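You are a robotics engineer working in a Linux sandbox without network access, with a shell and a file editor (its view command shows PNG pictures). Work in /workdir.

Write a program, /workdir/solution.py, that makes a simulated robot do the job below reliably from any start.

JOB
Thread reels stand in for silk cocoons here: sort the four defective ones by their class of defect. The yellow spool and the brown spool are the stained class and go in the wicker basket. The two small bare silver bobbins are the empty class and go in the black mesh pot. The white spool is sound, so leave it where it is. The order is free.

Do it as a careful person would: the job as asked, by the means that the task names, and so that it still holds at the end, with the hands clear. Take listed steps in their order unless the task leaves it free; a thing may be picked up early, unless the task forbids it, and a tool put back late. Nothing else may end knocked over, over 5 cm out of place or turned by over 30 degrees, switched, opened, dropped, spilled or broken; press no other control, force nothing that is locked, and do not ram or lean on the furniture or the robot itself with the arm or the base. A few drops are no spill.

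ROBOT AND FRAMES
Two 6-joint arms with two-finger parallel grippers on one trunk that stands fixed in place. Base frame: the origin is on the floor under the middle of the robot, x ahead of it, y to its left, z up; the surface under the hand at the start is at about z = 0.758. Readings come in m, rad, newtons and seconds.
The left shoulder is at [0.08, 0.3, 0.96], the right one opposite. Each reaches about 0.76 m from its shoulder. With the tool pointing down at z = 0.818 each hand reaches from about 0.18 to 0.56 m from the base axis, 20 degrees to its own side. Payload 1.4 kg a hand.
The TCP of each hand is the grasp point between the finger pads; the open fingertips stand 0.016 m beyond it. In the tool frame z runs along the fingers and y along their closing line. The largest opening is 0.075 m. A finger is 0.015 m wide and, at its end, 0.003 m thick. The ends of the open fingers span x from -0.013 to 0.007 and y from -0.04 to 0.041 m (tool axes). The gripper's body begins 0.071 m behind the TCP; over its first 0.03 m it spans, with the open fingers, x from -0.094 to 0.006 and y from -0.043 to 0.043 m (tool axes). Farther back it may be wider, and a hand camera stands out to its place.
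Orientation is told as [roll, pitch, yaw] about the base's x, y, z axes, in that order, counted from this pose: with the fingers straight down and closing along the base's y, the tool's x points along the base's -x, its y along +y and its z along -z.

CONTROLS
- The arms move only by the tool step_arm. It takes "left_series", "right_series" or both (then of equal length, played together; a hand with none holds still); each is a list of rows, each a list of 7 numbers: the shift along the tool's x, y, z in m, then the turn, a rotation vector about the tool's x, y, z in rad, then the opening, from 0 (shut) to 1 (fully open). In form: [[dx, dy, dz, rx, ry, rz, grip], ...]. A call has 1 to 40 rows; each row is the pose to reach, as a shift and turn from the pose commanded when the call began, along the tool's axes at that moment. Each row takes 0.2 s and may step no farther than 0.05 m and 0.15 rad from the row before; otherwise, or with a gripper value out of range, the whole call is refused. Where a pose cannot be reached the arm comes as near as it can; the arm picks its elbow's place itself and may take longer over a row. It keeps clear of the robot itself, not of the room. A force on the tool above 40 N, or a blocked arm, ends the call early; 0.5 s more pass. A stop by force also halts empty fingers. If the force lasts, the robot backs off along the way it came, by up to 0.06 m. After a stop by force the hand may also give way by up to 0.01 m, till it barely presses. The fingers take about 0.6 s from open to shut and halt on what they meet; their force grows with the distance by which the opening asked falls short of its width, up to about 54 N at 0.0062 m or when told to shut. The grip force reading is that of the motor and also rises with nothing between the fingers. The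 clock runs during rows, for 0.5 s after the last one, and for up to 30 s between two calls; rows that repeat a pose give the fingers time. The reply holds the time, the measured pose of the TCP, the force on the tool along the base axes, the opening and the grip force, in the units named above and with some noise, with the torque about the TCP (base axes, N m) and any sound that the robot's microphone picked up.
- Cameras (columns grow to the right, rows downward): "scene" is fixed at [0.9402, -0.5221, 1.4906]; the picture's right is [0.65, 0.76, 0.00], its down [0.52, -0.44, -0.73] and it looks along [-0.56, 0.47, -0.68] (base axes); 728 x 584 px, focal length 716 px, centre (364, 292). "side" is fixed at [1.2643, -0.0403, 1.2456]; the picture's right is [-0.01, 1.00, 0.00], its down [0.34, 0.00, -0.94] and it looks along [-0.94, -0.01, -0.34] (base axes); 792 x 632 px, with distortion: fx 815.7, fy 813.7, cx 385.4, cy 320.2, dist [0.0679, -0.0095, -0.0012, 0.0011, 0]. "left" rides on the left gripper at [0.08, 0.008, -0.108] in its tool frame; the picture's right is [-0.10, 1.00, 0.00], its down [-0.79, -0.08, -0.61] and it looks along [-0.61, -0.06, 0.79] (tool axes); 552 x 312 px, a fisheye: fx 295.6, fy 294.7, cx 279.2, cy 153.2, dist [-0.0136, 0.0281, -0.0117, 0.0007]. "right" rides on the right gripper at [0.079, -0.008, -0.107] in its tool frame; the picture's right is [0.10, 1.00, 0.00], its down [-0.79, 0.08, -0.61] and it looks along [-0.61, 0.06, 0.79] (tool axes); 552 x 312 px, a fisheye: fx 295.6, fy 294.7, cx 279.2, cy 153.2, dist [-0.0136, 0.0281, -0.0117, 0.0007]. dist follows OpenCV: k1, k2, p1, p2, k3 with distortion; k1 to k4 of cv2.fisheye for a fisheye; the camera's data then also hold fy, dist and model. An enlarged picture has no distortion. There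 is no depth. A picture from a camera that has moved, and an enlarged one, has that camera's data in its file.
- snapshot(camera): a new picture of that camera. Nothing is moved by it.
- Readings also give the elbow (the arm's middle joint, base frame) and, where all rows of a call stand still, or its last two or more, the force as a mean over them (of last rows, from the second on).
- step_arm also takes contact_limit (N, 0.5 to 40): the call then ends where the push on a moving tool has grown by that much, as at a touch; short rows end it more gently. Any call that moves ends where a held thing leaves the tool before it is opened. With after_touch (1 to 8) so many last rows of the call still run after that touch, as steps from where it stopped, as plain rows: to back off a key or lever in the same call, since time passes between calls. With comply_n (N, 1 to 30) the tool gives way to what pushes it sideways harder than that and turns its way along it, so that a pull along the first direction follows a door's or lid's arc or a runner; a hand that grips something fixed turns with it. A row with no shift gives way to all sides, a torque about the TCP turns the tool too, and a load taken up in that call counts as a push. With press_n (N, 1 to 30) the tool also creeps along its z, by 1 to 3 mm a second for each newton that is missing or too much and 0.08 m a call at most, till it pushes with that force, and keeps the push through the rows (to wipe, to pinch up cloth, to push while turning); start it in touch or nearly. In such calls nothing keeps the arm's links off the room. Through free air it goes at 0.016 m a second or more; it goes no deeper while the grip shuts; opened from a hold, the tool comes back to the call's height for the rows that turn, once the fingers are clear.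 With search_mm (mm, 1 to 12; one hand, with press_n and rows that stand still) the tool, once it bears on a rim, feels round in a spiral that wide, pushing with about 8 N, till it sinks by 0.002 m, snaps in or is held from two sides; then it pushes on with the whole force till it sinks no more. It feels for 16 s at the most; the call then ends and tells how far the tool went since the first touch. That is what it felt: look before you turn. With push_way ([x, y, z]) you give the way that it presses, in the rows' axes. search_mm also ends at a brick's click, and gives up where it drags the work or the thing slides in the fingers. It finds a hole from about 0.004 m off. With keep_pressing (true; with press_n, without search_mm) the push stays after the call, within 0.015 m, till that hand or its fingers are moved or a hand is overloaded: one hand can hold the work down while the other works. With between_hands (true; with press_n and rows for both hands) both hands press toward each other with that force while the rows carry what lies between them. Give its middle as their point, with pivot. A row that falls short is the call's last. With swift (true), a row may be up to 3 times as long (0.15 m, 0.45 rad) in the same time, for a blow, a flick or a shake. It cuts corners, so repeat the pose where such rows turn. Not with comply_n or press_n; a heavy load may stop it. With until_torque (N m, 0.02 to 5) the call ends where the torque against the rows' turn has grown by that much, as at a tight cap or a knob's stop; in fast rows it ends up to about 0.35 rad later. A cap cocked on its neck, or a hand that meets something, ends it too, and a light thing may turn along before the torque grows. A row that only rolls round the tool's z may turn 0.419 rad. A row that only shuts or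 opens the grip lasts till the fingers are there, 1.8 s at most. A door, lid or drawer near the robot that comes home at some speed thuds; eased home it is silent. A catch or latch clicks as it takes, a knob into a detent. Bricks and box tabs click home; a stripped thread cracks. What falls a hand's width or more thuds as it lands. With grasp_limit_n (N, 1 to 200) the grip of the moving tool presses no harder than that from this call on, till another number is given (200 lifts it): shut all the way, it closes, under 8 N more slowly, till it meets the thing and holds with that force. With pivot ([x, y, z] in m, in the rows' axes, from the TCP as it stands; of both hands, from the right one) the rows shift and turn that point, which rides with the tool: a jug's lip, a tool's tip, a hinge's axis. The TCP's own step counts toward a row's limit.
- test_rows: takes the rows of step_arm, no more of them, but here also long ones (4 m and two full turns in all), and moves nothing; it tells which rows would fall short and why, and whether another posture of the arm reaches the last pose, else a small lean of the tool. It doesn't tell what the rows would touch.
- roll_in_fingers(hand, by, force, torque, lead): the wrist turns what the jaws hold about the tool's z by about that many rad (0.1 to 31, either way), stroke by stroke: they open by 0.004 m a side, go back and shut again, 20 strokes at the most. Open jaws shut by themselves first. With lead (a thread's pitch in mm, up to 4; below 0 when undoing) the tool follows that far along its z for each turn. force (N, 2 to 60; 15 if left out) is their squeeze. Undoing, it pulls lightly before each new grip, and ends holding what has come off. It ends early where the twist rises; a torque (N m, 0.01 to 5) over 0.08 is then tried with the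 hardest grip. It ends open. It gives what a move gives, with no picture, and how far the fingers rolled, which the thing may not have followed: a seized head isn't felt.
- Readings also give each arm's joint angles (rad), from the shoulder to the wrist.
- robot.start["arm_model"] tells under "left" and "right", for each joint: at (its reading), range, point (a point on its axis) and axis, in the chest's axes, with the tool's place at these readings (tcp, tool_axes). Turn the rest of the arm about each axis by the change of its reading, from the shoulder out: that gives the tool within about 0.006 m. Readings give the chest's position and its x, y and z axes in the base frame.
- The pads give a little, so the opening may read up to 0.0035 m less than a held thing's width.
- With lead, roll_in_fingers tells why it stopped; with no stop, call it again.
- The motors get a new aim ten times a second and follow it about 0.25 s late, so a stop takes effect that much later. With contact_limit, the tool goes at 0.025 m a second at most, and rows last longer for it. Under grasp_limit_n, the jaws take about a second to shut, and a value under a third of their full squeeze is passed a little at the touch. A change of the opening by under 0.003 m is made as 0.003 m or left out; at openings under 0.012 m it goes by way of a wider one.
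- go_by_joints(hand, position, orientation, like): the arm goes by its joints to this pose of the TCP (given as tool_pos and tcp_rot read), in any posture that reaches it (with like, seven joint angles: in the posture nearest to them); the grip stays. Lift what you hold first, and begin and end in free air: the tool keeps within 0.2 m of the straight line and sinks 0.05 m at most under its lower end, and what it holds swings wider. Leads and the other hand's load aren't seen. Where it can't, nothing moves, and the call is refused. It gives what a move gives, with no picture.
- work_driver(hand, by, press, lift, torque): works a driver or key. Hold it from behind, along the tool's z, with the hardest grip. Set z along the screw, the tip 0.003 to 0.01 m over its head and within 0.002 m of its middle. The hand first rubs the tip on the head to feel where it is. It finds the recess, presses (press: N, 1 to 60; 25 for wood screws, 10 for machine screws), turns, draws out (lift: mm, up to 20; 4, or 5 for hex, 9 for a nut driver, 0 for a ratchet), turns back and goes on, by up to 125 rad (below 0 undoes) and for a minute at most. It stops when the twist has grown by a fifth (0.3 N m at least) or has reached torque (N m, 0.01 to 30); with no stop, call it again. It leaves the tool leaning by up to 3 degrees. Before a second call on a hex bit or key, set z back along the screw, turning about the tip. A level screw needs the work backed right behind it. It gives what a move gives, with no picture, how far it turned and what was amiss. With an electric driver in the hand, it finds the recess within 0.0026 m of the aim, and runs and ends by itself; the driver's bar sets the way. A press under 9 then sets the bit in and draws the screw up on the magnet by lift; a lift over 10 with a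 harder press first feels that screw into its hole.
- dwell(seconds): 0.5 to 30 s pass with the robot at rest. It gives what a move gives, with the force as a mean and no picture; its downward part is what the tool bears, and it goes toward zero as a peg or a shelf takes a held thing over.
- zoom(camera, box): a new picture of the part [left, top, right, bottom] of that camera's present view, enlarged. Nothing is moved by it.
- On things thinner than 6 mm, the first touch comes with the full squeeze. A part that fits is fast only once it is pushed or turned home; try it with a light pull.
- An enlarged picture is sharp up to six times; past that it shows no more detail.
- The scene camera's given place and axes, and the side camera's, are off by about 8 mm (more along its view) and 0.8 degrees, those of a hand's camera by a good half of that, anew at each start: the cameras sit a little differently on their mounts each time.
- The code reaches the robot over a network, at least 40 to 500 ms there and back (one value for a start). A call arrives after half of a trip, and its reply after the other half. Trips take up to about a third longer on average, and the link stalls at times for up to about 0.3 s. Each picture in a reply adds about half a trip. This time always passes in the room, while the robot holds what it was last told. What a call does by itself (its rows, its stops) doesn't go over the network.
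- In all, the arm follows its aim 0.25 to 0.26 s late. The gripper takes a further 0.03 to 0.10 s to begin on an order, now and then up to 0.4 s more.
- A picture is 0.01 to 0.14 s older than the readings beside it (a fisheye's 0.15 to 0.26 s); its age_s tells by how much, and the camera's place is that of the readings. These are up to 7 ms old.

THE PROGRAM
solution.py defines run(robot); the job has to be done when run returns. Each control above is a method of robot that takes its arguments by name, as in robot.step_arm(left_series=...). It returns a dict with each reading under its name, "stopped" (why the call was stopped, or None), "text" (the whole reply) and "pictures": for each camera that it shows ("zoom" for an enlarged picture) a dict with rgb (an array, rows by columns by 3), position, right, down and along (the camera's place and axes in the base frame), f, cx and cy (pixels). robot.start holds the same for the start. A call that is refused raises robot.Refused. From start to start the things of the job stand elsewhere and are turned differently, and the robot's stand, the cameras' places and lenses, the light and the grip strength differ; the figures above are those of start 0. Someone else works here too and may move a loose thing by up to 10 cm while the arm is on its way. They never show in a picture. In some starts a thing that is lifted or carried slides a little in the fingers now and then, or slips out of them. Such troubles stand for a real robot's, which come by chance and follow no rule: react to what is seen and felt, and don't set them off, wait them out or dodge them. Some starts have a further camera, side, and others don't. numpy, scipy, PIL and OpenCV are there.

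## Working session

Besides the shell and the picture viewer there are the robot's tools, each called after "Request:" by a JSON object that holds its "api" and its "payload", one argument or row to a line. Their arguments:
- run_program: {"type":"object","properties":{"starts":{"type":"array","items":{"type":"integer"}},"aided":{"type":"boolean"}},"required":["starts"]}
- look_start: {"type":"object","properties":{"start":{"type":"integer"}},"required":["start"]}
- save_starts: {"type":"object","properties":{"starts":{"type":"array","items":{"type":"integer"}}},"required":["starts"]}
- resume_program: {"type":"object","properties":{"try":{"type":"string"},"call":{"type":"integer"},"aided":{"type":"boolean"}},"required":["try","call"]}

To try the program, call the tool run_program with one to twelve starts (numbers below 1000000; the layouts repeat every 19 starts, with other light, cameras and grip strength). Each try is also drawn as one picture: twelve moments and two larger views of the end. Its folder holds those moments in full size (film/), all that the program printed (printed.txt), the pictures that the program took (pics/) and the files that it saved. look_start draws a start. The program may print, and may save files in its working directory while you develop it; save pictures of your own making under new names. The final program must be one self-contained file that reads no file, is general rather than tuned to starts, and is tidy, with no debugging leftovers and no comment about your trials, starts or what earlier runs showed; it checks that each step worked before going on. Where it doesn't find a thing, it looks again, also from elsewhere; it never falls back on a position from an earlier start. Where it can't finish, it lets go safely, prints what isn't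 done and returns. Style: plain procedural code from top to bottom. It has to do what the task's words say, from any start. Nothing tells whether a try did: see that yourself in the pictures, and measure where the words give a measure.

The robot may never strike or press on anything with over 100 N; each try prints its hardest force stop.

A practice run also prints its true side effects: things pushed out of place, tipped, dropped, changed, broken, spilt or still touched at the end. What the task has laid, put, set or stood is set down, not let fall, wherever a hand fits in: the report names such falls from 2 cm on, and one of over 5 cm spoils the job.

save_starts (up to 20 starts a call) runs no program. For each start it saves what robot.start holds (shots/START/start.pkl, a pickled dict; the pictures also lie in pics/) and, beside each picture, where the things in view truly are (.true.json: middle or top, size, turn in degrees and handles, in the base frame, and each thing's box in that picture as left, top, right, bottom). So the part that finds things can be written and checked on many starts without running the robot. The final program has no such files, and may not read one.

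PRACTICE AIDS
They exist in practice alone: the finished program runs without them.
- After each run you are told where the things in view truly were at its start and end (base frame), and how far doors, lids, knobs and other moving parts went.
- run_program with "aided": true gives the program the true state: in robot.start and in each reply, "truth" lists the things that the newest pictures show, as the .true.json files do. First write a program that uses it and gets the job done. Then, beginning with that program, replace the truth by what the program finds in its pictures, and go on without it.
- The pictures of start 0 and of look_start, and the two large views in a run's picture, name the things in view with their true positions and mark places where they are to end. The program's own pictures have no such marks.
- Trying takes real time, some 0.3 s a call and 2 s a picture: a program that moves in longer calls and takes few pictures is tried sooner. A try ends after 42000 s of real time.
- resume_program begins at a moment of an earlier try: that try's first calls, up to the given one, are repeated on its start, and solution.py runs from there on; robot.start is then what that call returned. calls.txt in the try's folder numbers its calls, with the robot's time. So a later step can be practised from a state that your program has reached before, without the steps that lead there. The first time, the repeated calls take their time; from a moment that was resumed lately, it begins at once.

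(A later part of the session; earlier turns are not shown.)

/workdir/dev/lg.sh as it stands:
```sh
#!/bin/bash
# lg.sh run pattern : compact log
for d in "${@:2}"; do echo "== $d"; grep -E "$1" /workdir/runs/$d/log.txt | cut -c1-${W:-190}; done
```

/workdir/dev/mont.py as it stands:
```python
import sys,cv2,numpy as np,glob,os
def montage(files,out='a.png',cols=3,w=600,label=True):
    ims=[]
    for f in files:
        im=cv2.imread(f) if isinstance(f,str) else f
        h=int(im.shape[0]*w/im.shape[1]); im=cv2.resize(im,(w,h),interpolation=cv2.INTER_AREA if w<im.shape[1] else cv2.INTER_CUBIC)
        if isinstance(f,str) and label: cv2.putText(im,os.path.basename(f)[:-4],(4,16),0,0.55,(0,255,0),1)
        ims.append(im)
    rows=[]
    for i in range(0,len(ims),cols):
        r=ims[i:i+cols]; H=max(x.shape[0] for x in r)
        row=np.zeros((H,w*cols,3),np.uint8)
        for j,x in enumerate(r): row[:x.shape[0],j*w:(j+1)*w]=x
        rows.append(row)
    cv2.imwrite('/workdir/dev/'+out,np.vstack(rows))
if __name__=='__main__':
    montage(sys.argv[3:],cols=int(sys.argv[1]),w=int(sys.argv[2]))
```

Request:
{"api": "run_program", "payload": {
  "starts": [7,8,9,10,11,12,13,14,15,16,17,18],
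  "aided": true
}}

```text
start 7: the program ran to its end; ended at 301 s after 166 calls; force stops 0; side effects: none; picture: runs/010_start7/film.png
truly, at the start (base frame, m): empty bobbin middle [0.42, -0.133, 0.764], turned 68.0 degrees; pen pot middle [0.58, -0.129, 0.807], turned -81.0 degrees; empty bobbin middle [0.443, -0.218, 0.764], turned 152.0 degrees; brown thread spool middle [0.499, -0.058, 0.779], turned 157.0 degrees; finished-work basket middle [0.52, 0.287, 0.808], turned 26.0 degrees; yellow thread spool middle [0.523, -0.463, 0.779], turned -105.0 degrees; white thread spool middle [0.598, -0.388, 0.779], turned 84.0 degrees; middle table drawer middle [0.511, -0.3, 0.666], slid to 0.0 (shut 0.0, open 0.24); mobile phone middle [0.735, -0.215, 0.762], turned -86.0 degrees; right table drawer middle [0.511, -0.58, 0.666], slid to 0.0 (shut 0.0, open 0.24); cut ankara piece middle [0.763, -0.357, 0.758], its own corners [[0.663, -0.282, 0.758], [0.664, -0.429, 0.758], [0.86, -0.429, 0.758], [0.859, -0.281, 0.759]], 100% lying open; yellow marking chalk middle [0.567, -0.678, 0.761], turned -140.0 degrees; quilted lining piece middle [0.762, -0.526, 0.759], its own corners [[0.666, -0.446, 0.758], [0.658, -0.594, 0.758], [0.856, -0.605, 0.759], [0.863, -0.456, 0.759]], 100% lying open
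truly, at the end (base frame, m): empty bobbin middle [0.598, -0.115, 0.771], turned 28.0 degrees; pen pot middle [0.58, -0.129, 0.807], turned -81.0 degrees; empty bobbin middle [0.565, -0.139, 0.768], turned -135.0 degrees; brown thread spool middle [0.583, 0.312, 0.787], turned -148.0 degrees; finished-work basket middle [0.52, 0.287, 0.808], turned 26.0 degrees; yellow thread spool middle [0.456, 0.265, 0.787], turned 16.0 degrees; white thread spool middle [0.598, -0.388, 0.779], turned 84.0 degrees; right table drawer middle [0.511, -0.58, 0.666], slid to 0.0 (shut 0.0, open 0.24); yellow marking chalk middle [0.567, -0.678, 0.761], turned -140.0 degrees; left table drawer middle [0.511, 0.7, 0.666], slid to 0.0 (shut 0.0, open 0.24)
truly, parts that move: middle table drawer slides from 0 (shut) to 240 (open) mm: 0 at the start, 0 to 0 on the way, 0 at the end; right table drawer slides from 0 (shut) to 240 (open) mm: 0 at the start, 0 to 0 on the way, 0 at the end; left table drawer slides from 0 (shut) to 240 (open) mm: 0 at the start, 0 to 0 on the way, 0 at the end; stitch length lever turns from 30 (shut) to -28 (open) degrees: 22 at the start, 22 to 22 on the way, 22 at the end; needle bar slides from -3 (shut) to 29 (open) mm: 7.7 at the start, 7.7 to 7.7 on the way, 7.7 at the end; foot pressure screw turns from -180 (shut) to 180 (open) degrees: 0 at the start, 0 to 0 on the way, 0 at the end; presser foot slides from 0 (shut) to 10 (open) mm: 1 at the start, 1 to 1 on the way, 1 at the end; presser foot lever turns from 0 (shut) to 80 (open) degrees: -0 at the start, -0 to -0 on the way, -0 at the end
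Looking again: the yellow spool did not stay as it was set down
Done.

start 8: the program ran to its end; ended at 259 s after 161 calls; force stops 0; side effects: none; picture: runs/010_start8/film.png
truly, at the start (base frame, m): empty bobbin middle [0.407, -0.402, 0.764], turned 71.0 degrees; pen pot middle [0.715, -0.101, 0.807], turned -86.0 degrees; empty bobbin middle [0.6, -0.301, 0.764], turned -60.0 degrees; brown thread spool middle [0.521, -0.073, 0.779], turned -40.0 degrees; finished-work basket middle [0.478, 0.129, 0.808], turned -94.0 degrees; yellow thread spool middle [0.534, -0.454, 0.779], turned 136.0 degrees; white thread spool middle [0.549, -0.237, 0.779], turned 116.0 degrees; middle table drawer middle [0.511, -0.3, 0.666], slid to 0.0 (shut 0.0, open 0.24); mobile phone middle [0.735, -0.215, 0.762], turned -86.0 degrees; right table drawer middle [0.511, -0.58, 0.666], slid to 0.0 (shut 0.0, open 0.24); cut ankara piece middle [0.763, -0.357, 0.758], its own corners [[0.663, -0.282, 0.758], [0.664, -0.429, 0.758], [0.86, -0.429, 0.758], [0.859, -0.281, 0.759]], 100% lying open; yellow marking chalk middle [0.567, -0.678, 0.761], turned -140.0 degrees; quilted lining piece middle [0.762, -0.526, 0.759], its own corners [[0.666, -0.446, 0.758], [0.658, -0.594, 0.758], [0.856, -0.605, 0.759], [0.863, -0.456, 0.759]], 100% lying open
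truly, at the end (base frame, m): empty bobbin middle [0.697, -0.083, 0.768], turned 107.0 degrees; pen pot middle [0.715, -0.101, 0.807], turned -86.0 degrees; empty bobbin middle [0.703, -0.122, 0.771], turned -39.0 degrees; brown thread spool middle [0.491, 0.19, 0.787], turned -36.0 degrees; finished-work basket middle [0.478, 0.129, 0.808], turned -94.0 degrees; yellow thread spool middle [0.467, 0.045, 0.787], turned -113.0 degrees; white thread spool middle [0.549, -0.237, 0.779], turned 116.0 degrees; right table drawer middle [0.511, -0.58, 0.666], slid to 0.0 (shut 0.0, open 0.24); yellow marking chalk middle [0.567, -0.678, 0.761], turned -140.0 degrees; left table drawer middle [0.511, 0.7, 0.666], slid to 0.0 (shut 0.0, open 0.24); middle table drawer middle [0.511, -0.3, 0.666], slid to 0.0 (shut 0.0, open 0.24)
truly, parts that move: middle table drawer slides from 0 (shut) to 240 (open) mm: 0 at the start, 0 to 0 on the way, 0 at the end; right table drawer slides from 0 (shut) to 240 (open) mm: 0 at the start, 0 to 0 on the way, 0 at the end; left table drawer slides from 0 (shut) to 240 (open) mm: 0 at the start, 0 to 0 on the way, 0 at the end; stitch length lever turns from 30 (shut) to -28 (open) degrees: 22 at the start, 22 to 22 on the way, 22 at the end; hand wheel turns from 0 (shut) to 360 (open) degrees: -0 at the start, -0 to -0 on the way, -0 at the end; hand crank turns from 0 (shut) to 360 (open) degrees: -0 at the start, -0 to -0 on the way, -0 at the end; winder spindle turns from 0 (shut) to 360 (open) degrees: 0 at the start, 0 to 0 on the way, 0 at the end; bobbin winder lever turns from 0 (shut) to 50 (open) degrees: 0 at the start, 0 to 0 on the way, 0 at the end
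Looking again: the yellow spool did not stay as it was set down
Looking again: the bobbin is not to be seen where it was
Looking again: the pot is not where it was
Done.

start 9: the program ran to its end; ended at 314 s after 200 calls; force stops 0; side effects: none; picture: runs/010_start9/film.png
truly, at the start (base frame, m): empty bobbin middle [0.548, -0.103, 0.764], turned 3.0 degrees; pen pot middle [0.694, -0.014, 0.807], turned -143.0 degrees; empty bobbin middle [0.467, -0.264, 0.764], turned 99.0 degrees; brown thread spool middle [0.545, -0.165, 0.779], turned 131.0 degrees; finished-work basket middle [0.587, 0.255, 0.808], turned 135.0 degrees; yellow thread spool middle [0.596, -0.323, 0.779], turned 166.0 degrees; white thread spool middle [0.581, -0.274, 0.779], turned 26.0 degrees; middle table drawer middle [0.511, -0.25, 0.666], slid to 0.0 (shut 0.0, open 0.24); right table drawer middle [0.511, -0.53, 0.666], slid to 0.0 (shut 0.0, open 0.24); yellow marking chalk middle [0.567, -0.628, 0.761], turned -140.0 degrees; mobile phone middle [0.735, -0.165, 0.762], turned -86.0 degrees; cut ankara piece middle [0.763, -0.307, 0.758], its own corners [[0.663, -0.232, 0.758], [0.664, -0.379, 0.758], [0.86, -0.379, 0.758], [0.859, -0.231, 0.759]], 100% lying open; quilted lining piece middle [0.762, -0.476, 0.759], its own corners [[0.666, -0.396, 0.758], [0.658, -0.544, 0.758], [0.856, -0.555, 0.759], [0.863, -0.406, 0.759]], 100% lying open
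truly, at the end (base frame, m): empty bobbin middle [0.684, -0.026, 0.768], turned -139.0 degrees; pen pot middle [0.694, -0.014, 0.807], turned -143.0 degrees; empty bobbin middle [0.67, -0.005, 0.772], turned 20.0 degrees; brown thread spool middle [0.541, 0.275, 0.787], turned -128.0 degrees; finished-work basket middle [0.587, 0.255, 0.808], turned 135.0 degrees; yellow thread spool middle [0.637, 0.216, 0.787], turned -101.0 degrees; white thread spool middle [0.581, -0.274, 0.779], turned 26.0 degrees; yellow marking chalk middle [0.567, -0.628, 0.761], turned -140.0 degrees; right table drawer middle [0.511, -0.53, 0.666], slid to 0.0 (shut 0.0, open 0.24); left table drawer middle [0.511, 0.75, 0.666], slid to 0.0 (shut 0.0, open 0.24)
truly, parts that move: middle table drawer slides from 0 (shut) to 240 (open) mm: 0 at the start, 0 to 0 on the way, 0 at the end; right table drawer slides from 0 (shut) to 240 (open) mm: 0 at the start, 0 to 0 on the way, 0 at the end; left table drawer slides from 0 (shut) to 240 (open) mm: 0 at the start, 0 to 0 on the way, 0 at the end; stitch length lever turns from 30 (shut) to -28 (open) degrees: 22 at the start, 22 to 22 on the way, 22 at the end; needle bar slides from -3 (shut) to 29 (open) mm: 7.7 at the start, 7.7 to 7.7 on the way, 7.7 at the end; foot pressure screw turns from -180 (shut) to 180 (open) degrees: 0 at the start, 0 to 0 on the way, 0 at the end; winder spindle turns from 0 (shut) to 360 (open) degrees: 0 at the start, 0 to 0 on the way, 0 at the end; presser foot slides from 0 (shut) to 10 (open) mm: 1 at the start, 1 to 1 on the way, 1 at the end
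Looking again: the brown spool did not stay as it was set down
Done.

start 10: the program ran to its end; ended at 357 s after 189 calls; force stops 0; side effects: none; picture: runs/010_start10/film.png
truly, at the start (base frame, m): empty bobbin middle [0.551, -0.403, 0.764], turned -57.0 degrees; pen pot middle [0.741, -0.093, 0.807], turned -13.0 degrees; empty bobbin middle [0.473, -0.156, 0.764], turned -88.0 degrees; brown thread spool middle [0.53, -0.129, 0.779], turned -61.0 degrees; finished-work basket middle [0.651, 0.2, 0.809], turned 48.0 degrees; yellow thread spool middle [0.592, -0.454, 0.779], turned 15.0 degrees; white thread spool middle [0.648, -0.235, 0.779], turned 85.0 degrees; right table drawer middle [0.561, -0.58, 0.666], slid to 0.0 (shut 0.0, open 0.24); yellow marking chalk middle [0.617, -0.678, 0.761], turned -140.0 degrees
truly, at the end (base frame, m): empty bobbin middle [0.77, -0.094, 0.771], turned 88.0 degrees; pen pot middle [0.741, -0.093, 0.807], turned -13.0 degrees; empty bobbin middle [0.758, -0.077, 0.771], turned 173.0 degrees; brown thread spool middle [0.689, 0.265, 0.788], turned 15.0 degrees; finished-work basket middle [0.651, 0.2, 0.809], turned 48.0 degrees; yellow thread spool middle [0.597, 0.175, 0.788], turned 49.0 degrees; white thread spool middle [0.648, -0.235, 0.779], turned 85.0 degrees; right table drawer middle [0.561, -0.58, 0.666], slid to 0.0 (shut 0.0, open 0.24); yellow marking chalk middle [0.617, -0.678, 0.761], turned -140.0 degrees; left table drawer middle [0.561, 0.7, 0.666], slid to 0.0 (shut 0.0, open 0.24)
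truly, parts that move: right table drawer slides from 0 (shut) to 240 (open) mm: 0 at the start, 0 to 0 on the way, 0 at the end; left table drawer slides from 0 (shut) to 240 (open) mm: 0 at the start, 0 to 0 on the way, 0 at the end; middle table drawer slides from 0 (shut) to 240 (open) mm: 0 at the start, 0 to 0 on the way, 0 at the end; needle bar slides from -3 (shut) to 29 (open) mm: 7.7 at the start, 7.7 to 7.7 on the way, 7.7 at the end; foot pressure screw turns from -180 (shut) to 180 (open) degrees: 0 at the start, 0 to 0 on the way, 0 at the end; stitch length lever turns from 30 (shut) to -28 (open) degrees: 22 at the start, 22 to 22 on the way, 22 at the end; presser foot slides from 0 (shut) to 10 (open) mm: 1 at the start, 1 to 1 on the way, 1 at the end; winder spindle turns from 0 (shut) to 360 (open) degrees: 0 at the start, 0 to 0 on the way, 0 at the end
Looking again: the yellow spool did not stay as it was set down
Looking again: the pot is not where it was
Done.

start 11: the program ran to its end; ended at 290 s after 182 calls; force stops 0; side effects: none; picture: runs/010_start11/film.png
truly, at the start (base frame, m): empty bobbin middle [0.46, -0.185, 0.764], turned -27.0 degrees; pen pot middle [0.735, -0.016, 0.807], turned 13.0 degrees; empty bobbin middle [0.459, -0.136, 0.764], turned 46.0 degrees; brown thread spool middle [0.574, -0.047, 0.779], turned 135.0 degrees; finished-work basket middle [0.588, 0.336, 0.808], turned 109.0 degrees; yellow thread spool middle [0.572, -0.211, 0.779], turned 88.0 degrees; white thread spool middle [0.556, -0.133, 0.779], turned 179.0 degrees; middle table drawer middle [0.561, -0.25, 0.666], slid to 0.0 (shut 0.0, open 0.24); right table drawer middle [0.561, -0.53, 0.666], slid to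 0.0 (shut 0.0, open 0.24); yellow marking chalk middle [0.617, -0.628, 0.761], turned -140.0 degrees; mobile phone middle [0.785, -0.165, 0.762], turned -86.0 degrees; cut ankara piece middle [0.813, -0.307, 0.758], its own corners [[0.713, -0.232, 0.758], [0.714, -0.379, 0.758], [0.91, -0.379, 0.758], [0.909, -0.231, 0.759]], 100% lying open
truly, at the end (base frame, m): empty bobbin middle [0.733, 0.005, 0.768], turned 129.0 degrees; pen pot middle [0.735, -0.018, 0.807], turned 12.0 degrees; empty bobbin middle [0.708, -0.028, 0.771], turned 116.0 degrees; brown thread spool middle [0.627, 0.285, 0.787], turned 113.0 degrees; finished-work basket middle [0.588, 0.336, 0.808], turned 109.0 degrees; yellow thread spool middle [0.551, 0.375, 0.787], turned 139.0 degrees; white thread spool middle [0.556, -0.133, 0.779], turned 179.0 degrees; right table drawer middle [0.561, -0.53, 0.666], slid to 0.0 (shut 0.0, open 0.24); yellow marking chalk middle [0.617, -0.628, 0.761], turned -140.0 degrees
truly, parts that move: middle table drawer slides from 0 (shut) to 240 (open) mm: 0 at the start, 0 to 0 on the way, 0 at the end; right table drawer slides from 0 (shut) to 240 (open) mm: 0 at the start, 0 to 0 on the way, 0 at the end; stitch length lever turns from 30 (shut) to -28 (open) degrees: 22 at the start, 22 to 22 on the way, 22 at the end; hand wheel turns from 0 (shut) to 360 (open) degrees: -0 at the start, -0 to -0 on the way, -0 at the end; hand crank turns from 0 (shut) to 360 (open) degrees: -0 at the start, -0 to -0 on the way, -0 at the end; winder spindle turns from 0 (shut) to 360 (open) degrees: 0 at the start, 0 to 0 on the way, 0 at the end; needle bar slides from -3 (shut) to 29 (open) mm: 7.7 at the start, 7.7 to 7.7 on the way, 7.7 at the end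; foot pressure screw turns from -180 (shut) to 180 (open) degrees: 0 at the start, 0 to 0 on the way, 0 at the end
Looking again: the yellow spool did not stay as it was set down
Looking again: the bobbin is not to be seen where it was
Done.

start 12: the program ran to its end; ended at 328 s after 187 calls; force stops 0; side effects: none; picture: runs/010_start12/film.png
truly, at the start (base frame, m): empty bobbin middle [0.486, -0.246, 0.764], turned 180.0 degrees; pen pot middle [0.65, -0.057, 0.807], turned 20.0 degrees; empty bobbin middle [0.509, -0.177, 0.764], turned 43.0 degrees; brown thread spool middle [0.513, -0.081, 0.779], turned 12.0 degrees; finished-work basket middle [0.6, 0.241, 0.809], turned 77.0 degrees; yellow thread spool middle [0.492, -0.338, 0.779], turned 140.0 degrees; white thread spool middle [0.601, -0.195, 0.779], turned -18.0 degrees; middle table drawer middle [0.511, -0.25, 0.666], slid to 0.0 (shut 0.0, open 0.24); right table drawer middle [0.511, -0.53, 0.666], slid to 0.0 (shut 0.0, open 0.24); yellow marking chalk middle [0.567, -0.628, 0.761], turned -140.0 degrees; mobile phone middle [0.735, -0.165, 0.762], turned -86.0 degrees; cut ankara piece middle [0.763, -0.307, 0.758], its own corners [[0.663, -0.232, 0.758], [0.664, -0.379, 0.758], [0.86, -0.379, 0.758], [0.859, -0.231, 0.759]], 100% lying open; quilted lining piece middle [0.762, -0.476, 0.759], its own corners [[0.666, -0.396, 0.758], [0.658, -0.544, 0.758], [0.856, -0.555, 0.759], [0.863, -0.406, 0.759]], 100% lying open
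truly, at the end (base frame, m): empty bobbin middle [0.642, -0.06, 0.768], turned 50.0 degrees; pen pot middle [0.65, -0.057, 0.807], turned 20.0 degrees; empty bobbin middle [0.664, -0.033, 0.771], turned -37.0 degrees; brown thread spool middle [0.623, 0.286, 0.788], turned 107.0 degrees; finished-work basket middle [0.6, 0.241, 0.809], turned 77.0 degrees; yellow thread spool middle [0.562, 0.19, 0.788], turned -132.0 degrees; white thread spool middle [0.601, -0.195, 0.779], turned -18.0 degrees; yellow marking chalk middle [0.567, -0.628, 0.761], turned -140.0 degrees; right table drawer middle [0.511, -0.53, 0.666], slid to 0.0 (shut 0.0, open 0.24); left table drawer middle [0.511, 0.75, 0.666], slid to 0.0 (shut 0.0, open 0.24)
truly, parts that move: middle table drawer slides from 0 (shut) to 240 (open) mm: 0 at the start, 0 to 0 on the way, 0 at the end; right table drawer slides from 0 (shut) to 240 (open) mm: 0 at the start, 0 to 0 on the way, 0 at the end; left table drawer slides from 0 (shut) to 240 (open) mm: 0 at the start, 0 to 0 on the way, 0 at the end; stitch length lever turns from 30 (shut) to -28 (open) degrees: 22 at the start, 22 to 22 on the way, 22 at the end; hand crank turns from 0 (shut) to 360 (open) degrees: -0 at the start, -0 to -0 on the way, -0 at the end; needle bar slides from -3 (shut) to 29 (open) mm: 7.7 at the start, 7.7 to 7.7 on the way, 7.7 at the end; foot pressure screw turns from -180 (shut) to 180 (open) degrees: 0 at the start, 0 to 0 on the way, 0 at the end; winder spindle turns from 0 (shut) to 360 (open) degrees: 0 at the start, 0 to 0 on the way, 0 at the end
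Looking again: the yellow spool did not stay as it was set down
Looking again: the bobbin is not to be seen where it was
Done.

start 13: the program ran to its end; ended at 283 s after 190 calls; force stops 0; side effects: none; picture: runs/010_start13/film.png
truly, at the start (base frame, m): empty bobbin middle [0.459, -0.249, 0.764], turned -50.0 degrees; pen pot middle [0.675, -0.032, 0.807], turned -102.0 degrees; empty bobbin middle [0.454, -0.175, 0.764], turned 116.0 degrees; brown thread spool middle [0.533, -0.143, 0.779], turned 55.0 degrees; finished-work basket middle [0.59, 0.248, 0.808], turned -179.0 degrees; yellow thread spool middle [0.649, -0.336, 0.779], turned -32.0 degrees; white thread spool middle [0.562, -0.281, 0.779], turned -9.0 degrees; middle table drawer middle [0.561, -0.3, 0.666], slid to 0.0 (shut 0.0, open 0.24); right table drawer middle [0.561, -0.58, 0.666], slid to 0.0 (shut 0.0, open 0.24); mobile phone middle [0.785, -0.215, 0.762], turned -86.0 degrees; cut ankara piece middle [0.813, -0.357, 0.758], its own corners [[0.713, -0.282, 0.758], [0.714, -0.429, 0.758], [0.91, -0.429, 0.758], [0.909, -0.281, 0.759]], 100% lying open
truly, at the end (base frame, m): empty bobbin middle [0.65, -0.038, 0.768], turned -138.0 degrees; pen pot middle [0.675, -0.032, 0.807], turned -102.0 degrees; empty bobbin middle [0.674, -0.054, 0.771], turned -80.0 degrees; brown thread spool middle [0.665, 0.248, 0.788], turned 95.0 degrees; finished-work basket middle [0.59, 0.248, 0.808], turned -179.0 degrees; yellow thread spool middle [0.523, 0.234, 0.788], turned 32.0 degrees; white thread spool middle [0.562, -0.281, 0.779], turned -9.0 degrees; right table drawer middle [0.561, -0.58, 0.666], slid to 0.0 (shut 0.0, open 0.24); yellow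 marking chalk middle [0.617, -0.678, 0.761], turned -140.0 degrees; left table drawer middle [0.561, 0.7, 0.666], slid to 0.0 (shut 0.0, open 0.24)
truly, parts that move: middle table drawer slides from 0 (shut) to 240 (open) mm: 0 at the start, 0 to 0 on the way, 0 at the end; right table drawer slides from 0 (shut) to 240 (open) mm: 0 at the start, 0 to 0 on the way, 0 at the end; left table drawer slides from 0 (shut) to 240 (open) mm: 0 at the start, 0 to 0 on the way, 0 at the end; thread take-up lever slides from -35 (shut) to 12 (open) mm: -0 at the start, -0 to -0 on the way, -0 at the end; needle bar slides from -3 (shut) to 29 (open) mm: 7.7 at the start, 7.7 to 7.7 on the way, 7.7 at the end; foot pressure screw turns from -180 (shut) to 180 (open) degrees: 0 at the start, 0 to 0 on the way, 0 at the end; stitch length lever turns from 30 (shut) to -28 (open) degrees: 22 at the start, 22 to 22 on the way, 22 at the end; presser foot slides from 0 (shut) to 10 (open) mm: 1 at the start, 1 to 1 on the way, 1 at the end
Looking again: the yellow spool did not stay as it was set down
Looking again: the bobbin is not to be seen where it was
Done.

start 14: the program ran to its end; ended at 1276 s after 743 calls; force stops 0; side effects: none; picture: runs/010_start14/film.png
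truly, at the start (base frame, m): empty bobbin middle [0.597, -0.12, 0.764], turned -168.0 degrees; pen pot middle [0.557, -0.022, 0.807], turned 18.0 degrees; empty bobbin middle [0.572, -0.168, 0.764], turned 23.0 degrees; brown thread spool middle [0.447, -0.106, 0.779], turned 50.0 degrees; finished-work basket middle [0.672, 0.195, 0.808], turned -162.0 degrees; yellow thread spool middle [0.49, -0.22, 0.779], turned 5.0 degrees; white thread spool middle [0.64, -0.238, 0.779], turned 178.0 degrees; middle table drawer middle [0.511, -0.2, 0.666], slid to 0.0 (shut 0.0, open 0.24); right table drawer middle [0.511, -0.48, 0.666], slid to 0.0 (shut 0.0, open 0.24); yellow marking chalk middle [0.567, -0.578, 0.761], turned -140.0 degrees; cut ankara piece middle [0.763, -0.257, 0.758], its own corners [[0.663, -0.182, 0.758], [0.664, -0.329, 0.758], [0.86, -0.329, 0.758], [0.859, -0.181, 0.759]], 100% lying open; quilted lining piece middle [0.762, -0.426, 0.759], its own corners [[0.666, -0.346, 0.758], [0.658, -0.494, 0.758], [0.856, -0.505, 0.759], [0.863, -0.356, 0.759]], 100% lying open; mobile phone middle [0.735, -0.115, 0.762], turned -86.0 degrees
truly, at the end (base frame, m): empty bobbin middle [0.597, -0.12, 0.764], turned -168.0 degrees; pen pot middle [0.557, -0.022, 0.807], turned 18.0 degrees; empty bobbin middle [0.572, -0.168, 0.764], turned 23.0 degrees; brown thread spool middle [0.605, 0.168, 0.787], turned 116.0 degrees; finished-work basket middle [0.672, 0.195, 0.808], turned -162.0 degrees; yellow thread spool middle [0.466, 0.076, 0.779], turned 0.0 degrees; white thread spool middle [0.64, -0.238, 0.779], turned 178.0 degrees; middle table drawer middle [0.511, -0.2, 0.666], slid to 0.0 (shut 0.0, open 0.24); mobile phone middle [0.735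, -0.115, 0.762], turned -86.0 degrees; stitch length lever middle [0.898, 0.144, 0.829], turned to 22.0 degrees (shut 30.0, open -28.0)
truly, parts that move: middle table drawer slides from 0 (shut) to 240 (open) mm: 0 at the start, 0 to 0 on the way, 0 at the end; right table drawer slides from 0 (shut) to 240 (open) mm: 0 at the start, 0 to 0 on the way, 0 at the end; stitch length lever turns from 30 (shut) to -28 (open) degrees: 22 at the start, 22 to 22 on the way, 22 at the end; winder spindle turns from 0 (shut) to 360 (open) degrees: 0 at the start, 0 to 0 on the way, 0 at the end; hand wheel turns from 0 (shut) to 360 (open) degrees: -0 at the start, -0 to -0 on the way, -0 at the end; bobbin winder lever turns from 0 (shut) to 50 (open) degrees: 0 at the start, 0 to 0 on the way, 0 at the end; hand crank turns from 0 (shut) to 360 (open) degrees: -0 at the start, -0 to -0 on the way, -0 at the end
Looking again: the brown spool did not stay as it was set down
Not done: ['bobbin', 'bobbin', 'yellow spool'] []

start 15: the program ran to its end; ended at 1234 s after 739 calls; force stops 0; side effects: none; picture: runs/010_start15/film.png
truly, at the start (base frame, m): empty bobbin middle [0.557, -0.195, 0.764], turned 70.0 degrees; pen pot middle [0.635, -0.066, 0.807], turned -130.0 degrees; empty bobbin middle [0.513, -0.023, 0.764], turned 127.0 degrees; brown thread spool middle [0.456, -0.177, 0.779], turned -42.0 degrees; finished-work basket middle [0.654, 0.199, 0.808], turned -145.0 degrees; yellow thread spool middle [0.646, -0.373, 0.779], turned 81.0 degrees; white thread spool middle [0.681, -0.317, 0.779], turned 67.0 degrees; middle table drawer middle [0.561, -0.25, 0.666], slid to 0.0 (shut 0.0, open 0.24); right table drawer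 middle [0.561, -0.53, 0.666], slid to 0.0 (shut 0.0, open 0.24); yellow marking chalk middle [0.617, -0.628, 0.761], turned -140.0 degrees; mobile phone middle [0.785, -0.165, 0.762], turned -86.0 degrees; cut ankara piece middle [0.813, -0.307, 0.758], its own corners [[0.713, -0.232, 0.758], [0.714, -0.379, 0.758], [0.91, -0.379, 0.758], [0.909, -0.231, 0.759]], 100% lying open
truly, at the end (base frame, m): empty bobbin middle [0.557, -0.195, 0.764], turned 70.0 degrees; pen pot middle [0.635, -0.066, 0.807], turned -130.0 degrees; empty bobbin middle [0.513, -0.023, 0.764], turned 127.0 degrees; brown thread spool middle [0.587, 0.174, 0.787], turned 46.0 degrees; finished-work basket middle [0.654, 0.199, 0.808], turned -145.0 degrees; yellow thread spool middle [0.475, 0.038, 0.779], turned 45.0 degrees; white thread spool middle [0.681, -0.317, 0.779], turned 67.0 degrees; middle table drawer middle [0.561, -0.25, 0.666], slid to 0.0 (shut 0.0, open 0.24); mobile phone middle [0.785, -0.165, 0.762], turned -86.0 degrees
truly, parts that move: middle table drawer slides from 0 (shut) to 240 (open) mm: 0 at the start, 0 to 0 on the way, 0 at the end; right table drawer slides from 0 (shut) to 240 (open) mm: 0 at the start, 0 to 0 on the way, 0 at the end; stitch length lever turns from 30 (shut) to -28 (open) degrees: 22 at the start, 22 to 22 on the way, 22 at the end; winder spindle turns from 0 (shut) to 360 (open) degrees: 0 at the start, 0 to 0 on the way, 0 at the end; hand wheel turns from 0 (shut) to 360 (open) degrees: -0 at the start, -0 to -0 on the way, -0 at the end
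Looking again: the brown spool did not stay as it was set down
Not done: ['bobbin', 'bobbin', 'yellow spool'] []

start 16: the program ran to its end; ended at 379 s after 186 calls; force stops 0; side effects: none; picture: runs/010_start16/film.png
truly, at the start (base frame, m): empty bobbin middle [0.568, -0.198, 0.764], turned -59.0 degrees; pen pot middle [0.734, -0.029, 0.807], turned 86.0 degrees; empty bobbin middle [0.542, -0.131, 0.764], turned -90.0 degrees; brown thread spool middle [0.587, -0.035, 0.779], turned -12.0 degrees; finished-work basket middle [0.653, 0.22, 0.808], turned -161.0 degrees; yellow thread spool middle [0.473, -0.379, 0.779], turned 40.0 degrees; white thread spool middle [0.625, -0.222, 0.779], turned -170.0 degrees; middle table drawer middle [0.561, -0.25, 0.666], slid to 0.0 (shut 0.0, open 0.24); right table drawer middle [0.561, -0.53, 0.666], slid to 0.0 (shut 0.0, open 0.24); yellow marking chalk middle [0.617, -0.628, 0.761], turned -140.0 degrees; mobile phone middle [0.785, -0.165, 0.762], turned -86.0 degrees; cut ankara piece middle [0.813, -0.307, 0.758], its own corners [[0.713, -0.232, 0.758], [0.714, -0.379, 0.758], [0.91, -0.379, 0.758], [0.909, -0.231, 0.759]], 100% lying open
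truly, at the end (base frame, m): empty bobbin middle [0.733, -0.043, 0.768], turned 72.0 degrees; pen pot middle [0.734, -0.029, 0.807], turned 86.0 degrees; empty bobbin middle [0.727, -0.017, 0.768], turned 164.0 degrees; brown thread spool middle [0.706, 0.249, 0.787], turned 42.0 degrees; finished-work basket middle [0.653, 0.22, 0.808], turned -161.0 degrees; yellow thread spool middle [0.581, 0.189, 0.787], turned 146.0 degrees; white thread spool middle [0.625, -0.222, 0.779], turned -170.0 degrees; right table drawer middle [0.561, -0.53, 0.666], slid to 0.0 (shut 0.0, open 0.24); yellow marking chalk middle [0.617, -0.628, 0.761], turned -140.0 degrees
truly, parts that move: middle table drawer slides from 0 (shut) to 240 (open) mm: 0 at the start, 0 to 0 on the way, 0 at the end; right table drawer slides from 0 (shut) to 240 (open) mm: 0 at the start, 0 to 0 on the way, 0 at the end; stitch length lever turns from 30 (shut) to -28 (open) degrees: 22 at the start, 22 to 22 on the way, 22 at the end; hand wheel turns from 0 (shut) to 360 (open) degrees: -0 at the start, -0 to -0 on the way, -0 at the end; hand crank turns from 0 (shut) to 360 (open) degrees: -0 at the start, -0 to -0 on the way, -0 at the end; winder spindle turns from 0 (shut) to 360 (open) degrees: 0 at the start, 0 to 0 on the way, 0 at the end; needle bar slides from -3 (shut) to 29 (open) mm: 7.7 at the start, 7.7 to 7.7 on the way, 7.7 at the end; foot pressure screw turns from -180 (shut) to 180 (open) degrees: 0 at the start, 0 to 0 on the way, 0 at the end
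Looking again: the yellow spool did not stay as it was set down
Looking again: the pot is not where it was
Done.

start 17: the program ran to its end; ended at 351 s after 180 calls; force stops 0; side effects: none; picture: runs/010_start17/film.png
truly, at the start (base frame, m): empty bobbin middle [0.471, -0.315, 0.764], turned 27.0 degrees; pen pot middle [0.674, -0.091, 0.807], turned -26.0 degrees; empty bobbin middle [0.425, -0.316, 0.764], turned -86.0 degrees; brown thread spool middle [0.39, -0.062, 0.779], turned -90.0 degrees; finished-work basket middle [0.644, 0.175, 0.809], turned 95.0 degrees; yellow thread spool middle [0.573, -0.448, 0.779], turned 42.0 degrees; white thread spool middle [0.612, -0.297, 0.779], turned 6.0 degrees; right table drawer middle [0.511, -0.58, 0.666], slid to 0.0 (shut 0.0, open 0.24); yellow marking chalk middle [0.567, -0.678, 0.761], turned -140.0 degrees; middle table drawer middle [0.511, -0.3, 0.666], slid to 0.0 (shut 0.0, open 0.24)
truly, at the end (base frame, m): empty bobbin middle [0.646, -0.1, 0.771], turned 109.0 degrees; pen pot middle [0.674, -0.091, 0.807], turned -26.0 degrees; empty bobbin middle [0.662, -0.07, 0.768], turned 108.0 degrees; brown thread spool middle [0.621, 0.182, 0.788], turned -40.0 degrees; finished-work basket middle [0.644, 0.175, 0.809], turned 94.0 degrees; yellow thread spool middle [0.624, 0.256, 0.789], turned 130.0 degrees; white thread spool middle [0.612, -0.297, 0.779], turned 6.0 degrees; right table drawer middle [0.511, -0.58, 0.666], slid to 0.0 (shut 0.0, open 0.24); yellow marking chalk middle [0.567, -0.678, 0.761], turned -140.0 degrees; left table drawer middle [0.511, 0.7, 0.666], slid to 0.0 (shut 0.0, open 0.24); middle table drawer middle [0.511, -0.3,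 0.666], slid to 0.0 (shut 0.0, open 0.24)
truly, parts that move: right table drawer slides from 0 (shut) to 240 (open) mm: 0 at the start, 0 to 0 on the way, 0 at the end; middle table drawer slides from 0 (shut) to 240 (open) mm: 0 at the start, 0 to 0 on the way, 0 at the end; left table drawer slides from 0 (shut) to 240 (open) mm: 0 at the start, 0 to 0 on the way, 0 at the end; stitch length lever turns from 30 (shut) to -28 (open) degrees: 22 at the start, 22 to 22 on the way, 22 at the end; winder spindle turns from 0 (shut) to 360 (open) degrees: 0 at the start, 0 to 0 on the way, 0 at the end; needle bar slides from -3 (shut) to 29 (open) mm: 7.7 at the start, 7.7 to 7.7 on the way, 7.7 at the end; foot pressure screw turns from -180 (shut) to 180 (open) degrees: 0 at the start, 0 to 0 on the way, 0 at the end; presser foot slides from 0 (shut) to 10 (open) mm: 1 at the start, 1 to 1 on the way, 1 at the end
Looking again: the brown spool did not stay as it was set down
Looking again: the yellow spool did not stay as it was set down
Done.

start 18: the program ran to its end; ended at 292 s after 186 calls; force stops 0; side effects: none; picture: runs/010_start18/film.png
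truly, at the start (base frame, m): empty bobbin middle [0.485, -0.182, 0.764], turned -7.0 degrees; pen pot middle [0.722, -0.015, 0.807], turned -90.0 degrees; empty bobbin middle [0.543, -0.074, 0.764], turned 139.0 degrees; brown thread spool middle [0.496, -0.093, 0.779], turned -14.0 degrees; finished-work basket middle [0.636, 0.243, 0.808], turned -69.0 degrees; yellow thread spool middle [0.523, -0.339, 0.779], turned -171.0 degrees; white thread spool middle [0.533, -0.291, 0.779], turned 69.0 degrees; middle table drawer middle [0.561, -0.25, 0.666], slid to 0.0 (shut 0.0, open 0.24); right table drawer middle [0.561, -0.53, 0.666], slid to 0.0 (shut 0.0, open 0.24); yellow marking chalk middle [0.617, -0.628, 0.761], turned -140.0 degrees; mobile phone middle [0.785, -0.165, 0.762], turned -86.0 degrees; cut ankara piece middle [0.813, -0.307, 0.758], its own corners [[0.713, -0.232, 0.758], [0.714, -0.379, 0.758], [0.91, -0.379, 0.758], [0.909, -0.231, 0.759]], 100% lying open
truly, at the end (base frame, m): empty bobbin middle [0.721, 0.009, 0.771], turned 123.0 degrees; pen pot middle [0.722, -0.015, 0.807], turned -90.0 degrees; empty bobbin middle [0.714, -0.019, 0.768], turned 91.0 degrees; brown thread spool middle [0.647, 0.192, 0.787], turned -26.0 degrees; finished-work basket middle [0.636, 0.243, 0.808], turned -69.0 degrees; yellow thread spool middle [0.594, 0.266, 0.787], turned -141.0 degrees; white thread spool middle [0.533, -0.291, 0.779], turned 69.0 degrees; right table drawer middle [0.561, -0.53, 0.666], slid to 0.0 (shut 0.0, open 0.24); yellow marking chalk middle [0.617, -0.628, 0.761], turned -140.0 degrees
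truly, parts that move: middle table drawer slides from 0 (shut) to 240 (open) mm: 0 at the start, 0 to 0 on the way, 0 at the end; right table drawer slides from 0 (shut) to 240 (open) mm: 0 at the start, 0 to 0 on the way, 0 at the end; stitch length lever turns from 30 (shut) to -28 (open) degrees: 22 at the start, 22 to 22 on the way, 22 at the end; winder spindle turns from 0 (shut) to 360 (open) degrees: 0 at the start, 0 to 0 on the way, 0 at the end; needle bar slides from -3 (shut) to 29 (open) mm: 7.7 at the start, 7.7 to 7.7 on the way, 7.7 at the end; hand wheel turns from 0 (shut) to 360 (open) degrees: -0 at the start, -0 to -0 on the way, -0 at the end; foot pressure screw turns from -180 (shut) to 180 (open) degrees: 0 at the start, 0 to 0 on the way, 0 at the end; presser foot slides from 0 (shut) to 10 (open) mm: 1 at the start, 1 to 1 on the way, 1 at the end
Looking again: the yellow spool did not stay as it was set down
Looking again: the pot is not where it was
Done.
```

```bash
cd /workdir/dev; W=250 ./lg.sh 'plan|^end|SETBACK|survey' 010_start14 | head -24;  W=250 ./lg.sh 'plan|^end|SETBACK|survey' 010_start15 | head -16
```

```text
== 010_start14
survey [0.6757 0.1848 3.4479] [ 0.559 -0.033  0.758] 0.64 [('br', [0.45, -0.118, 0.779], '', ''), ('ye', [0.494, -0.233, 0.78], '', ''), ('bo', [0.602, -0.132, 0.764], '', ''), ('bo', [0.577, -0.18, 0.764], '', ''), ('wh', [0.645, -0.25, 0.78], '', '
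plan brown spool [ 0.45  -0.118  0.779] ('left', 25, 0, 0.052000000000000005, (2.2), (5.7))
end {'place': ([0.6057, 0.1598, 0.766 ]), 'yaw': (0.3271509600142909), 'cost': (4.100408463930515), 'gap': (0.026731171339272816)}
SETBACK the brown spool did not stay as it was set down
survey [0.676  0.1847 0.3087] [ 0.559 -0.033  0.758] 0.64 [('br', [0.608, 0.159, 0.788], 'S', ''), ('ye', [0.494, -0.233, 0.78], '', ''), ('bo', [0.602, -0.132, 0.764], '', ''), ('bo', [0.577, -0.18, 0.764], '', ''), ('wh', [0.645, -0.25, 0.78], '', 
plan yellow spool [ 0.494 -0.233  0.78 ] ('right', 35, 0, 0.052000000000000005, (1.9), (10.5))
end {'place': ([0.465, 0.06 , 0.758]), 'yaw': (0.37766458896902283), 'cost': (8.650755285094567), 'gap': (0.042943218162833155)}
survey [0.6759 0.1848 3.4512] [ 0.559 -0.033  0.758] 0.63 [('br', [0.608, 0.159, 0.788], 'S', ''), ('ye', [0.471, 0.065, 0.779], '', ''), ('bo', [0.602, -0.132, 0.764], '', ''), ('bo', [0.577, -0.18, 0.764], '', ''), ('wh', [0.645, -0.25, 0.78], '', 
plan yellow spool [0.471 0.065 0.779] ('right', 35, 0, 0.052000000000000005, (1.9), (10.5))
end {'place': ([0.465, 0.06 , 0.758]), 'yaw': (0.37766458896902283), 'cost': (8.651280557807889), 'gap': (0.04374003341788864)}
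survey [0.6756 0.185  0.3089] [ 0.559 -0.033  0.758] 0.63 [('br', [0.608, 0.159, 0.787], 'S', ''), ('ye', [0.471, 0.065, 0.78], '', ''), ('bo', [0.602, -0.132, 0.764], '', ''), ('bo', [0.577, -0.18, 0.764], '', ''), ('wh', [0.645, -0.25, 0.78], '', '
plan yellow spool [0.471 0.065 0.78 ] ('right', 35, 0, 0.052000000000000005, (1.9), (10.5))
end {'place': ([0.465, 0.06 , 0.758]), 'yaw': (0.37766458896902283), 'cost': (8.653650970645149), 'gap': (0.044035953132249415)}
survey [0.6758 0.1849 0.3063] [ 0.559 -0.033  0.758] 0.64 [('br', [0.608, 0.159, 0.788], 'S', ''), ('ye', [0.469, 0.065, 0.78], '', ''), ('bo', [0.602, -0.132, 0.764], '', ''), ('bo', [0.577, -0.18, 0.764], '', ''), ('wh', [0.645, -0.25, 0.78], '', '
plan yellow spool [0.469 0.065 0.78 ] ('right', 35, 0, 0.052000000000000005, (1.9), (10.5))
end {'place': ([0.465, 0.06 , 0.758]), 'yaw': (0.37766458896902283), 'cost': (8.653894729511286), 'gap': (0.04426352202418539)}
survey [0.6758 0.1849 3.4492] [ 0.559 -0.033  0.758] 0.63 [('br', [0.608, 0.159, 0.788], 'S', ''), ('ye', [0.468, 0.064, 0.78], '', ''), ('bo', [0.602, -0.132, 0.764], '', ''), ('bo', [0.577, -0.18, 0.764], '', ''), ('wh', [0.645, -0.25, 0.78], '', '
plan yellow spool [0.468 0.064 0.78 ] ('right', 35, 0, 0.052000000000000005, (1.9), (10.5))
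end {'place': ([0.465, 0.06 , 0.758]), 'yaw': (0.37766458896902283), 'cost': (8.652986599133792), 'gap': (0.043736711792391705)}
survey [0.6759 0.1846 0.3113] [ 0.559 -0.033  0.758] 0.64 [('br', [0.608, 0.159, 0.788], 'S', ''), ('ye', [0.47, 0.066, 0.78], '', ''), ('bo', [0.602, -0.132, 0.764], '', ''), ('bo', [0.577, -0.18, 0.764], '', ''), ('wh', [0.645, -0.25, 0.78], '', ''
plan yellow spool [0.47  0.066 0.78 ] ('right', 35, 0, 0.052000000000000005, (1.9), (10.5))
end {'place': ([0.465, 0.06 , 0.758]), 'yaw': (0.6394639767681722), 'cost': (8.644606554259852), 'gap': (0.038492181023694436)}
survey [0.6758 0.1842 3.4506] [ 0.559 -0.033  0.758] 0.64 [('br', [0.608, 0.159, 0.787], 'S', ''), ('ye', [0.47, 0.06, 0.78], '', ''), ('bo', [0.602, -0.132, 0.764], '', ''), ('bo', [0.577, -0.18, 0.764], '', ''), ('wh', [0.645, -0.25, 0.78], '', '')
== 010_start15
survey [0.6606 0.1937 0.6126] [ 0.643 -0.071  0.758] 0.73 [('br', [0.464, -0.183, 0.78], '', ''), ('ye', [0.654, -0.382, 0.78], '', ''), ('bo', [0.565, -0.202, 0.764], '', ''), ('bo', [0.521, -0.029, 0.764], '', ''), ('wh', [0.689, -0.326, 0.78], '',
plan brown spool [ 0.464 -0.183  0.78 ] ('left', 40, 0, 0.052000000000000005, (2.5), (11.4))
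end {'place': ([0.5906, 0.1687, 0.766 ]), 'yaw': (0.60405264077002), 'cost': (8.371669512113272), 'gap': (0.017700950049133697)}
SETBACK the brown spool did not stay as it was set down
survey [0.6605 0.1936 0.6147] [ 0.643 -0.071  0.758] 0.72 [('br', [0.595, 0.169, 0.788], 'S', ''), ('ye', [0.654, -0.382, 0.78], '', ''), ('bo', [0.565, -0.202, 0.764], '', ''), ('bo', [0.521, -0.029, 0.764], '', ''), ('wh', [0.689, -0.326, 0.78], ''
plan yellow spool [ 0.654 -0.382  0.78 ] ('right', 35, 0, 0.042, (2.3), (13.6))
end {'place': ([0.48 , 0.045, 0.758]), 'yaw': (0.599223254731466), 'cost': (11.255223165741507), 'gap': (0.039985054600600964)}
survey [0.6602 0.1933 3.7532] [ 0.643 -0.071  0.758] 0.74 [('br', [0.595, 0.169, 0.788], 'S', ''), ('ye', [0.489, 0.054, 0.78], '', ''), ('bo', [0.565, -0.202, 0.764], '', ''), ('bo', [0.521, -0.029, 0.764], '', ''), ('wh', [0.689, -0.326, 0.78], '',
plan yellow spool [0.489 0.054 0.78 ] ('right', 30, 0, 0.052000000000000005, (1.7), (13.1))
end {'place': ([0.48 , 0.03 , 0.758]), 'yaw': (0.599223254731466), 'cost': (11.455182457442646), 'gap': (0.03629208009513751)}
survey [0.6602 0.1935 0.6122] [ 0.643 -0.071  0.758] 0.72 [('br', [0.595, 0.169, 0.788], 'S', ''), ('ye', [0.484, 0.033, 0.78], '', ''), ('bo', [0.565, -0.202, 0.764], '', ''), ('bo', [0.521, -0.029, 0.764], '', ''), ('wh', [0.689, -0.326, 0.78], '',
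plan yellow spool [0.484 0.033 0.78 ] ('right', 30, 0, 0.052000000000000005, (1.7), (13.1))
end {'place': ([0.48 , 0.03 , 0.758]), 'yaw': (0.599223254731466), 'cost': (11.461721909463858), 'gap': (0.0362297229099744)}
survey [0.6602 0.1934 0.6117] [ 0.643 -0.071  0.758] 0.72 [('br', [0.595, 0.169, 0.788], 'S', ''), ('ye', [0.485, 0.034, 0.78], '', ''), ('bo', [0.565, -0.202, 0.764], '', ''), ('bo', [0.521, -0.029, 0.764], '', ''), ('wh', [0.689, -0.326, 0.78], '',
plan yellow spool [0.485 0.034 0.78 ] ('right', 30, 0, 0.052000000000000005, (1.7), (13.1))
```

```bash
cd /workdir/dev; cat fails.py; for s in 7 8 11 12 13; do echo == $s; grep -B7 'SETBACK' ../runs/010_start$s/log.txt | grep -v '^step' | cut -c1-170; done
```

```text
# fails.py regex run... : montage of the last picture before each log line that matches
import sys,re,glob,os
from mont import montage
out=[]
for d in sys.argv[2:]:
    d='/workdir/runs/'+d
    fs=[f for f in sorted(glob.glob(d+'/pics/*.png'),key=lambda f:int(os.path.basename(f).split('_')[0])) if not os.path.basename(f).startswith('000_')]
    n=0
    for l in open(d+'/log.txt'):
        m=re.search(r'\[call \d+ pic (\d+)',l)
        if m: n=int(m.group(1))
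        elif re.search(sys.argv[1],l): out.append(fs[n-1]); print(os.path.basename(d),n,os.path.basename(fs[n-1]),l[:110].strip())
montage(out[:12],cols=4,w=420)
== 7
down -2.9
  [call 100 pic 41 zoom {'camera': 'left', 'box': [179.0, 50.0, 376.0, 248.0]}]
sight left yellow spool doubt 0.015 None
SETBACK the yellow spool did not stay as it was set down
== 8
down 2.0
   TRUTH yellow thread spool [0.467 0.045 0.787] -113.0
  [call 70 pic 30 zoom {'camera': 'right', 'box': [170.0, 47.0, 386.0, 263.0]}]
sight right yellow spool doubt 0.015 None
SETBACK the yellow spool did not stay as it was set down
--
  fit bobbin 0.92 aside 7.1
sight right bobbin doubt 0.075 ('dev', ([-1.9, -6.6, -3. ]), 'axis', ([0.009, 0.002, 1.   ]), '0.92', 'bobbin', None)
align right shift [-0.3 -4.4  1.5] lean [ 0.7 -4.4 -0.1]
   TRUTH empty bobbin [ 0.461 -0.341  0.764] 64.0
  [call 81 pic 35 zoom {'camera': 'right', 'box': [217.0, 33.0, 333.0, 149.0]}]
sight right bobbin doubt 0.02 None
SETBACK the bobbin is not to be seen where it was
--
   TRUTH empty bobbin [ 0.699 -0.118  0.889] 88.0
   TRUTH bobbin winder lever [0.981 0.038 0.954] None
   TRUTH navy thread spool [0.95  0.082 0.968] -90.0
  [call 103 pic 45 snapshot {'camera': 'right'}]
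   TRUTH empty bobbin [ 0.701 -0.118  0.894] 88.0
pot [87. 64. -8.] 0.55 tilt 46
SETBACK the pot is not where it was
== 11
down -1.2
  [call 103 pic 40 zoom {'camera': 'left', 'box': [173.0, 47.0, 379.0, 254.0]}]
sight left yellow spool doubt 0.015 None
SETBACK the yellow spool did not stay as it was set down
--
sight right bobbin doubt 0.075 ('dev', ([-4.1,  3.1, -1.9]), 'axis', ([0.016, 0.001, 1.   ]), '0.98', 'bobbin', None)
align right shift [-3.5 -4.4 -2.3] lean [-1.3 -1.1 -0. ]
   TRUTH empty bobbin [ 0.514 -0.257  0.764] -26.0
  [call 114 pic 45 zoom {'camera': 'right', 'box': [215.0, 48.0, 327.0, 159.0]}]
   TRUTH empty bobbin [ 0.519 -0.265  0.764] -26.0
sight right bobbin doubt 0.02 None
SETBACK the bobbin is not to be seen where it was
== 12
down -2.8
  [call 103 pic 40 zoom {'camera': 'left', 'box': [174.0, 31.0, 385.0, 242.0]}]
sight left yellow spool doubt 0.015 None
SETBACK the yellow spool did not stay as it was set down
--
  fit bobbin 0.95 aside 2.7
sight right bobbin doubt 0.075 ('dev', ([ 1.1, -2.4,  0.6]), 'axis', ([0.008, 0.002, 1.   ]), '0.97', 'bobbin', None)
align right shift [ 7.   1.3 -3. ] lean [-1.   2.1  0. ]
   TRUTH empty bobbin [ 0.435 -0.239  0.764] -176.0
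  [call 114 pic 45 zoom {'camera': 'right', 'box': [213.0, 47.0, 328.0, 162.0]}]
sight right bobbin doubt 0.02 None
SETBACK the bobbin is not to be seen where it was
== 13
  [call 104 pic 41 zoom {'camera': 'left', 'box': [195.0, 48.0, 386.0, 238.0]}]
  fit yellow spool 0.66 aside 0.2
  fit yellow spool 0.69 aside 0.2
sight left yellow spool doubt 0.015 None
SETBACK the yellow spool did not stay as it was set down
--
  fit bobbin 1.00 aside 6.8
sight right bobbin doubt 0.075 ('dev', ([-0.9,  3.2,  9.5]), 'axis', ([0.004, 0.002, 1.   ]), '1.00', 'bobbin', None)
align right shift [18.5 -6.2 -3.6] lean [-1.3  4.1  0. ]
   TRUTH empty bobbin [ 0.502 -0.201  0.764] 109.0
  [call 149 pic 57 zoom {'camera': 'right', 'box': [214.0, 35.0, 327.0, 148.0]}]
sight right bobbin doubt 0.02 None
SETBACK the bobbin is not to be seen where it was
```

```bash
cd /workdir/dev; python3 fails.py 'did not stay' 010_start7 010_start8 010_start9 010_start10 010_start11 010_start12 010_start13 010_start14 010_start15 010_start16 010_start17 010_start18
```

```text
010_start7 41 120_zoom.png SETBACK the yellow spool did not stay as it was set down
010_start8 30 084_zoom.png SETBACK the yellow spool did not stay as it was set down
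010_start9 30 081_zoom.png SETBACK the brown spool did not stay as it was set down
010_start10 41 128_zoom.png SETBACK the yellow spool did not stay as it was set down
010_start11 40 123_zoom.png SETBACK the yellow spool did not stay as it was set down
010_start12 40 123_zoom.png SETBACK the yellow spool did not stay as it was set down
010_start13 41 124_zoom.png SETBACK the yellow spool did not stay as it was set down
010_start14 19 045_zoom.png SETBACK the brown spool did not stay as it was set down
010_start15 19 048_zoom.png SETBACK the brown spool did not stay as it was set down
010_start16 40 126_zoom.png SETBACK the yellow spool did not stay as it was set down
010_start17 20 049_zoom.png SETBACK the brown spool did not stay as it was set down
010_start17 43 129_zoom.png SETBACK the yellow spool did not stay as it was set down
010_start18 42 124_zoom.png SETBACK the yellow spool did not stay as it was set down
```

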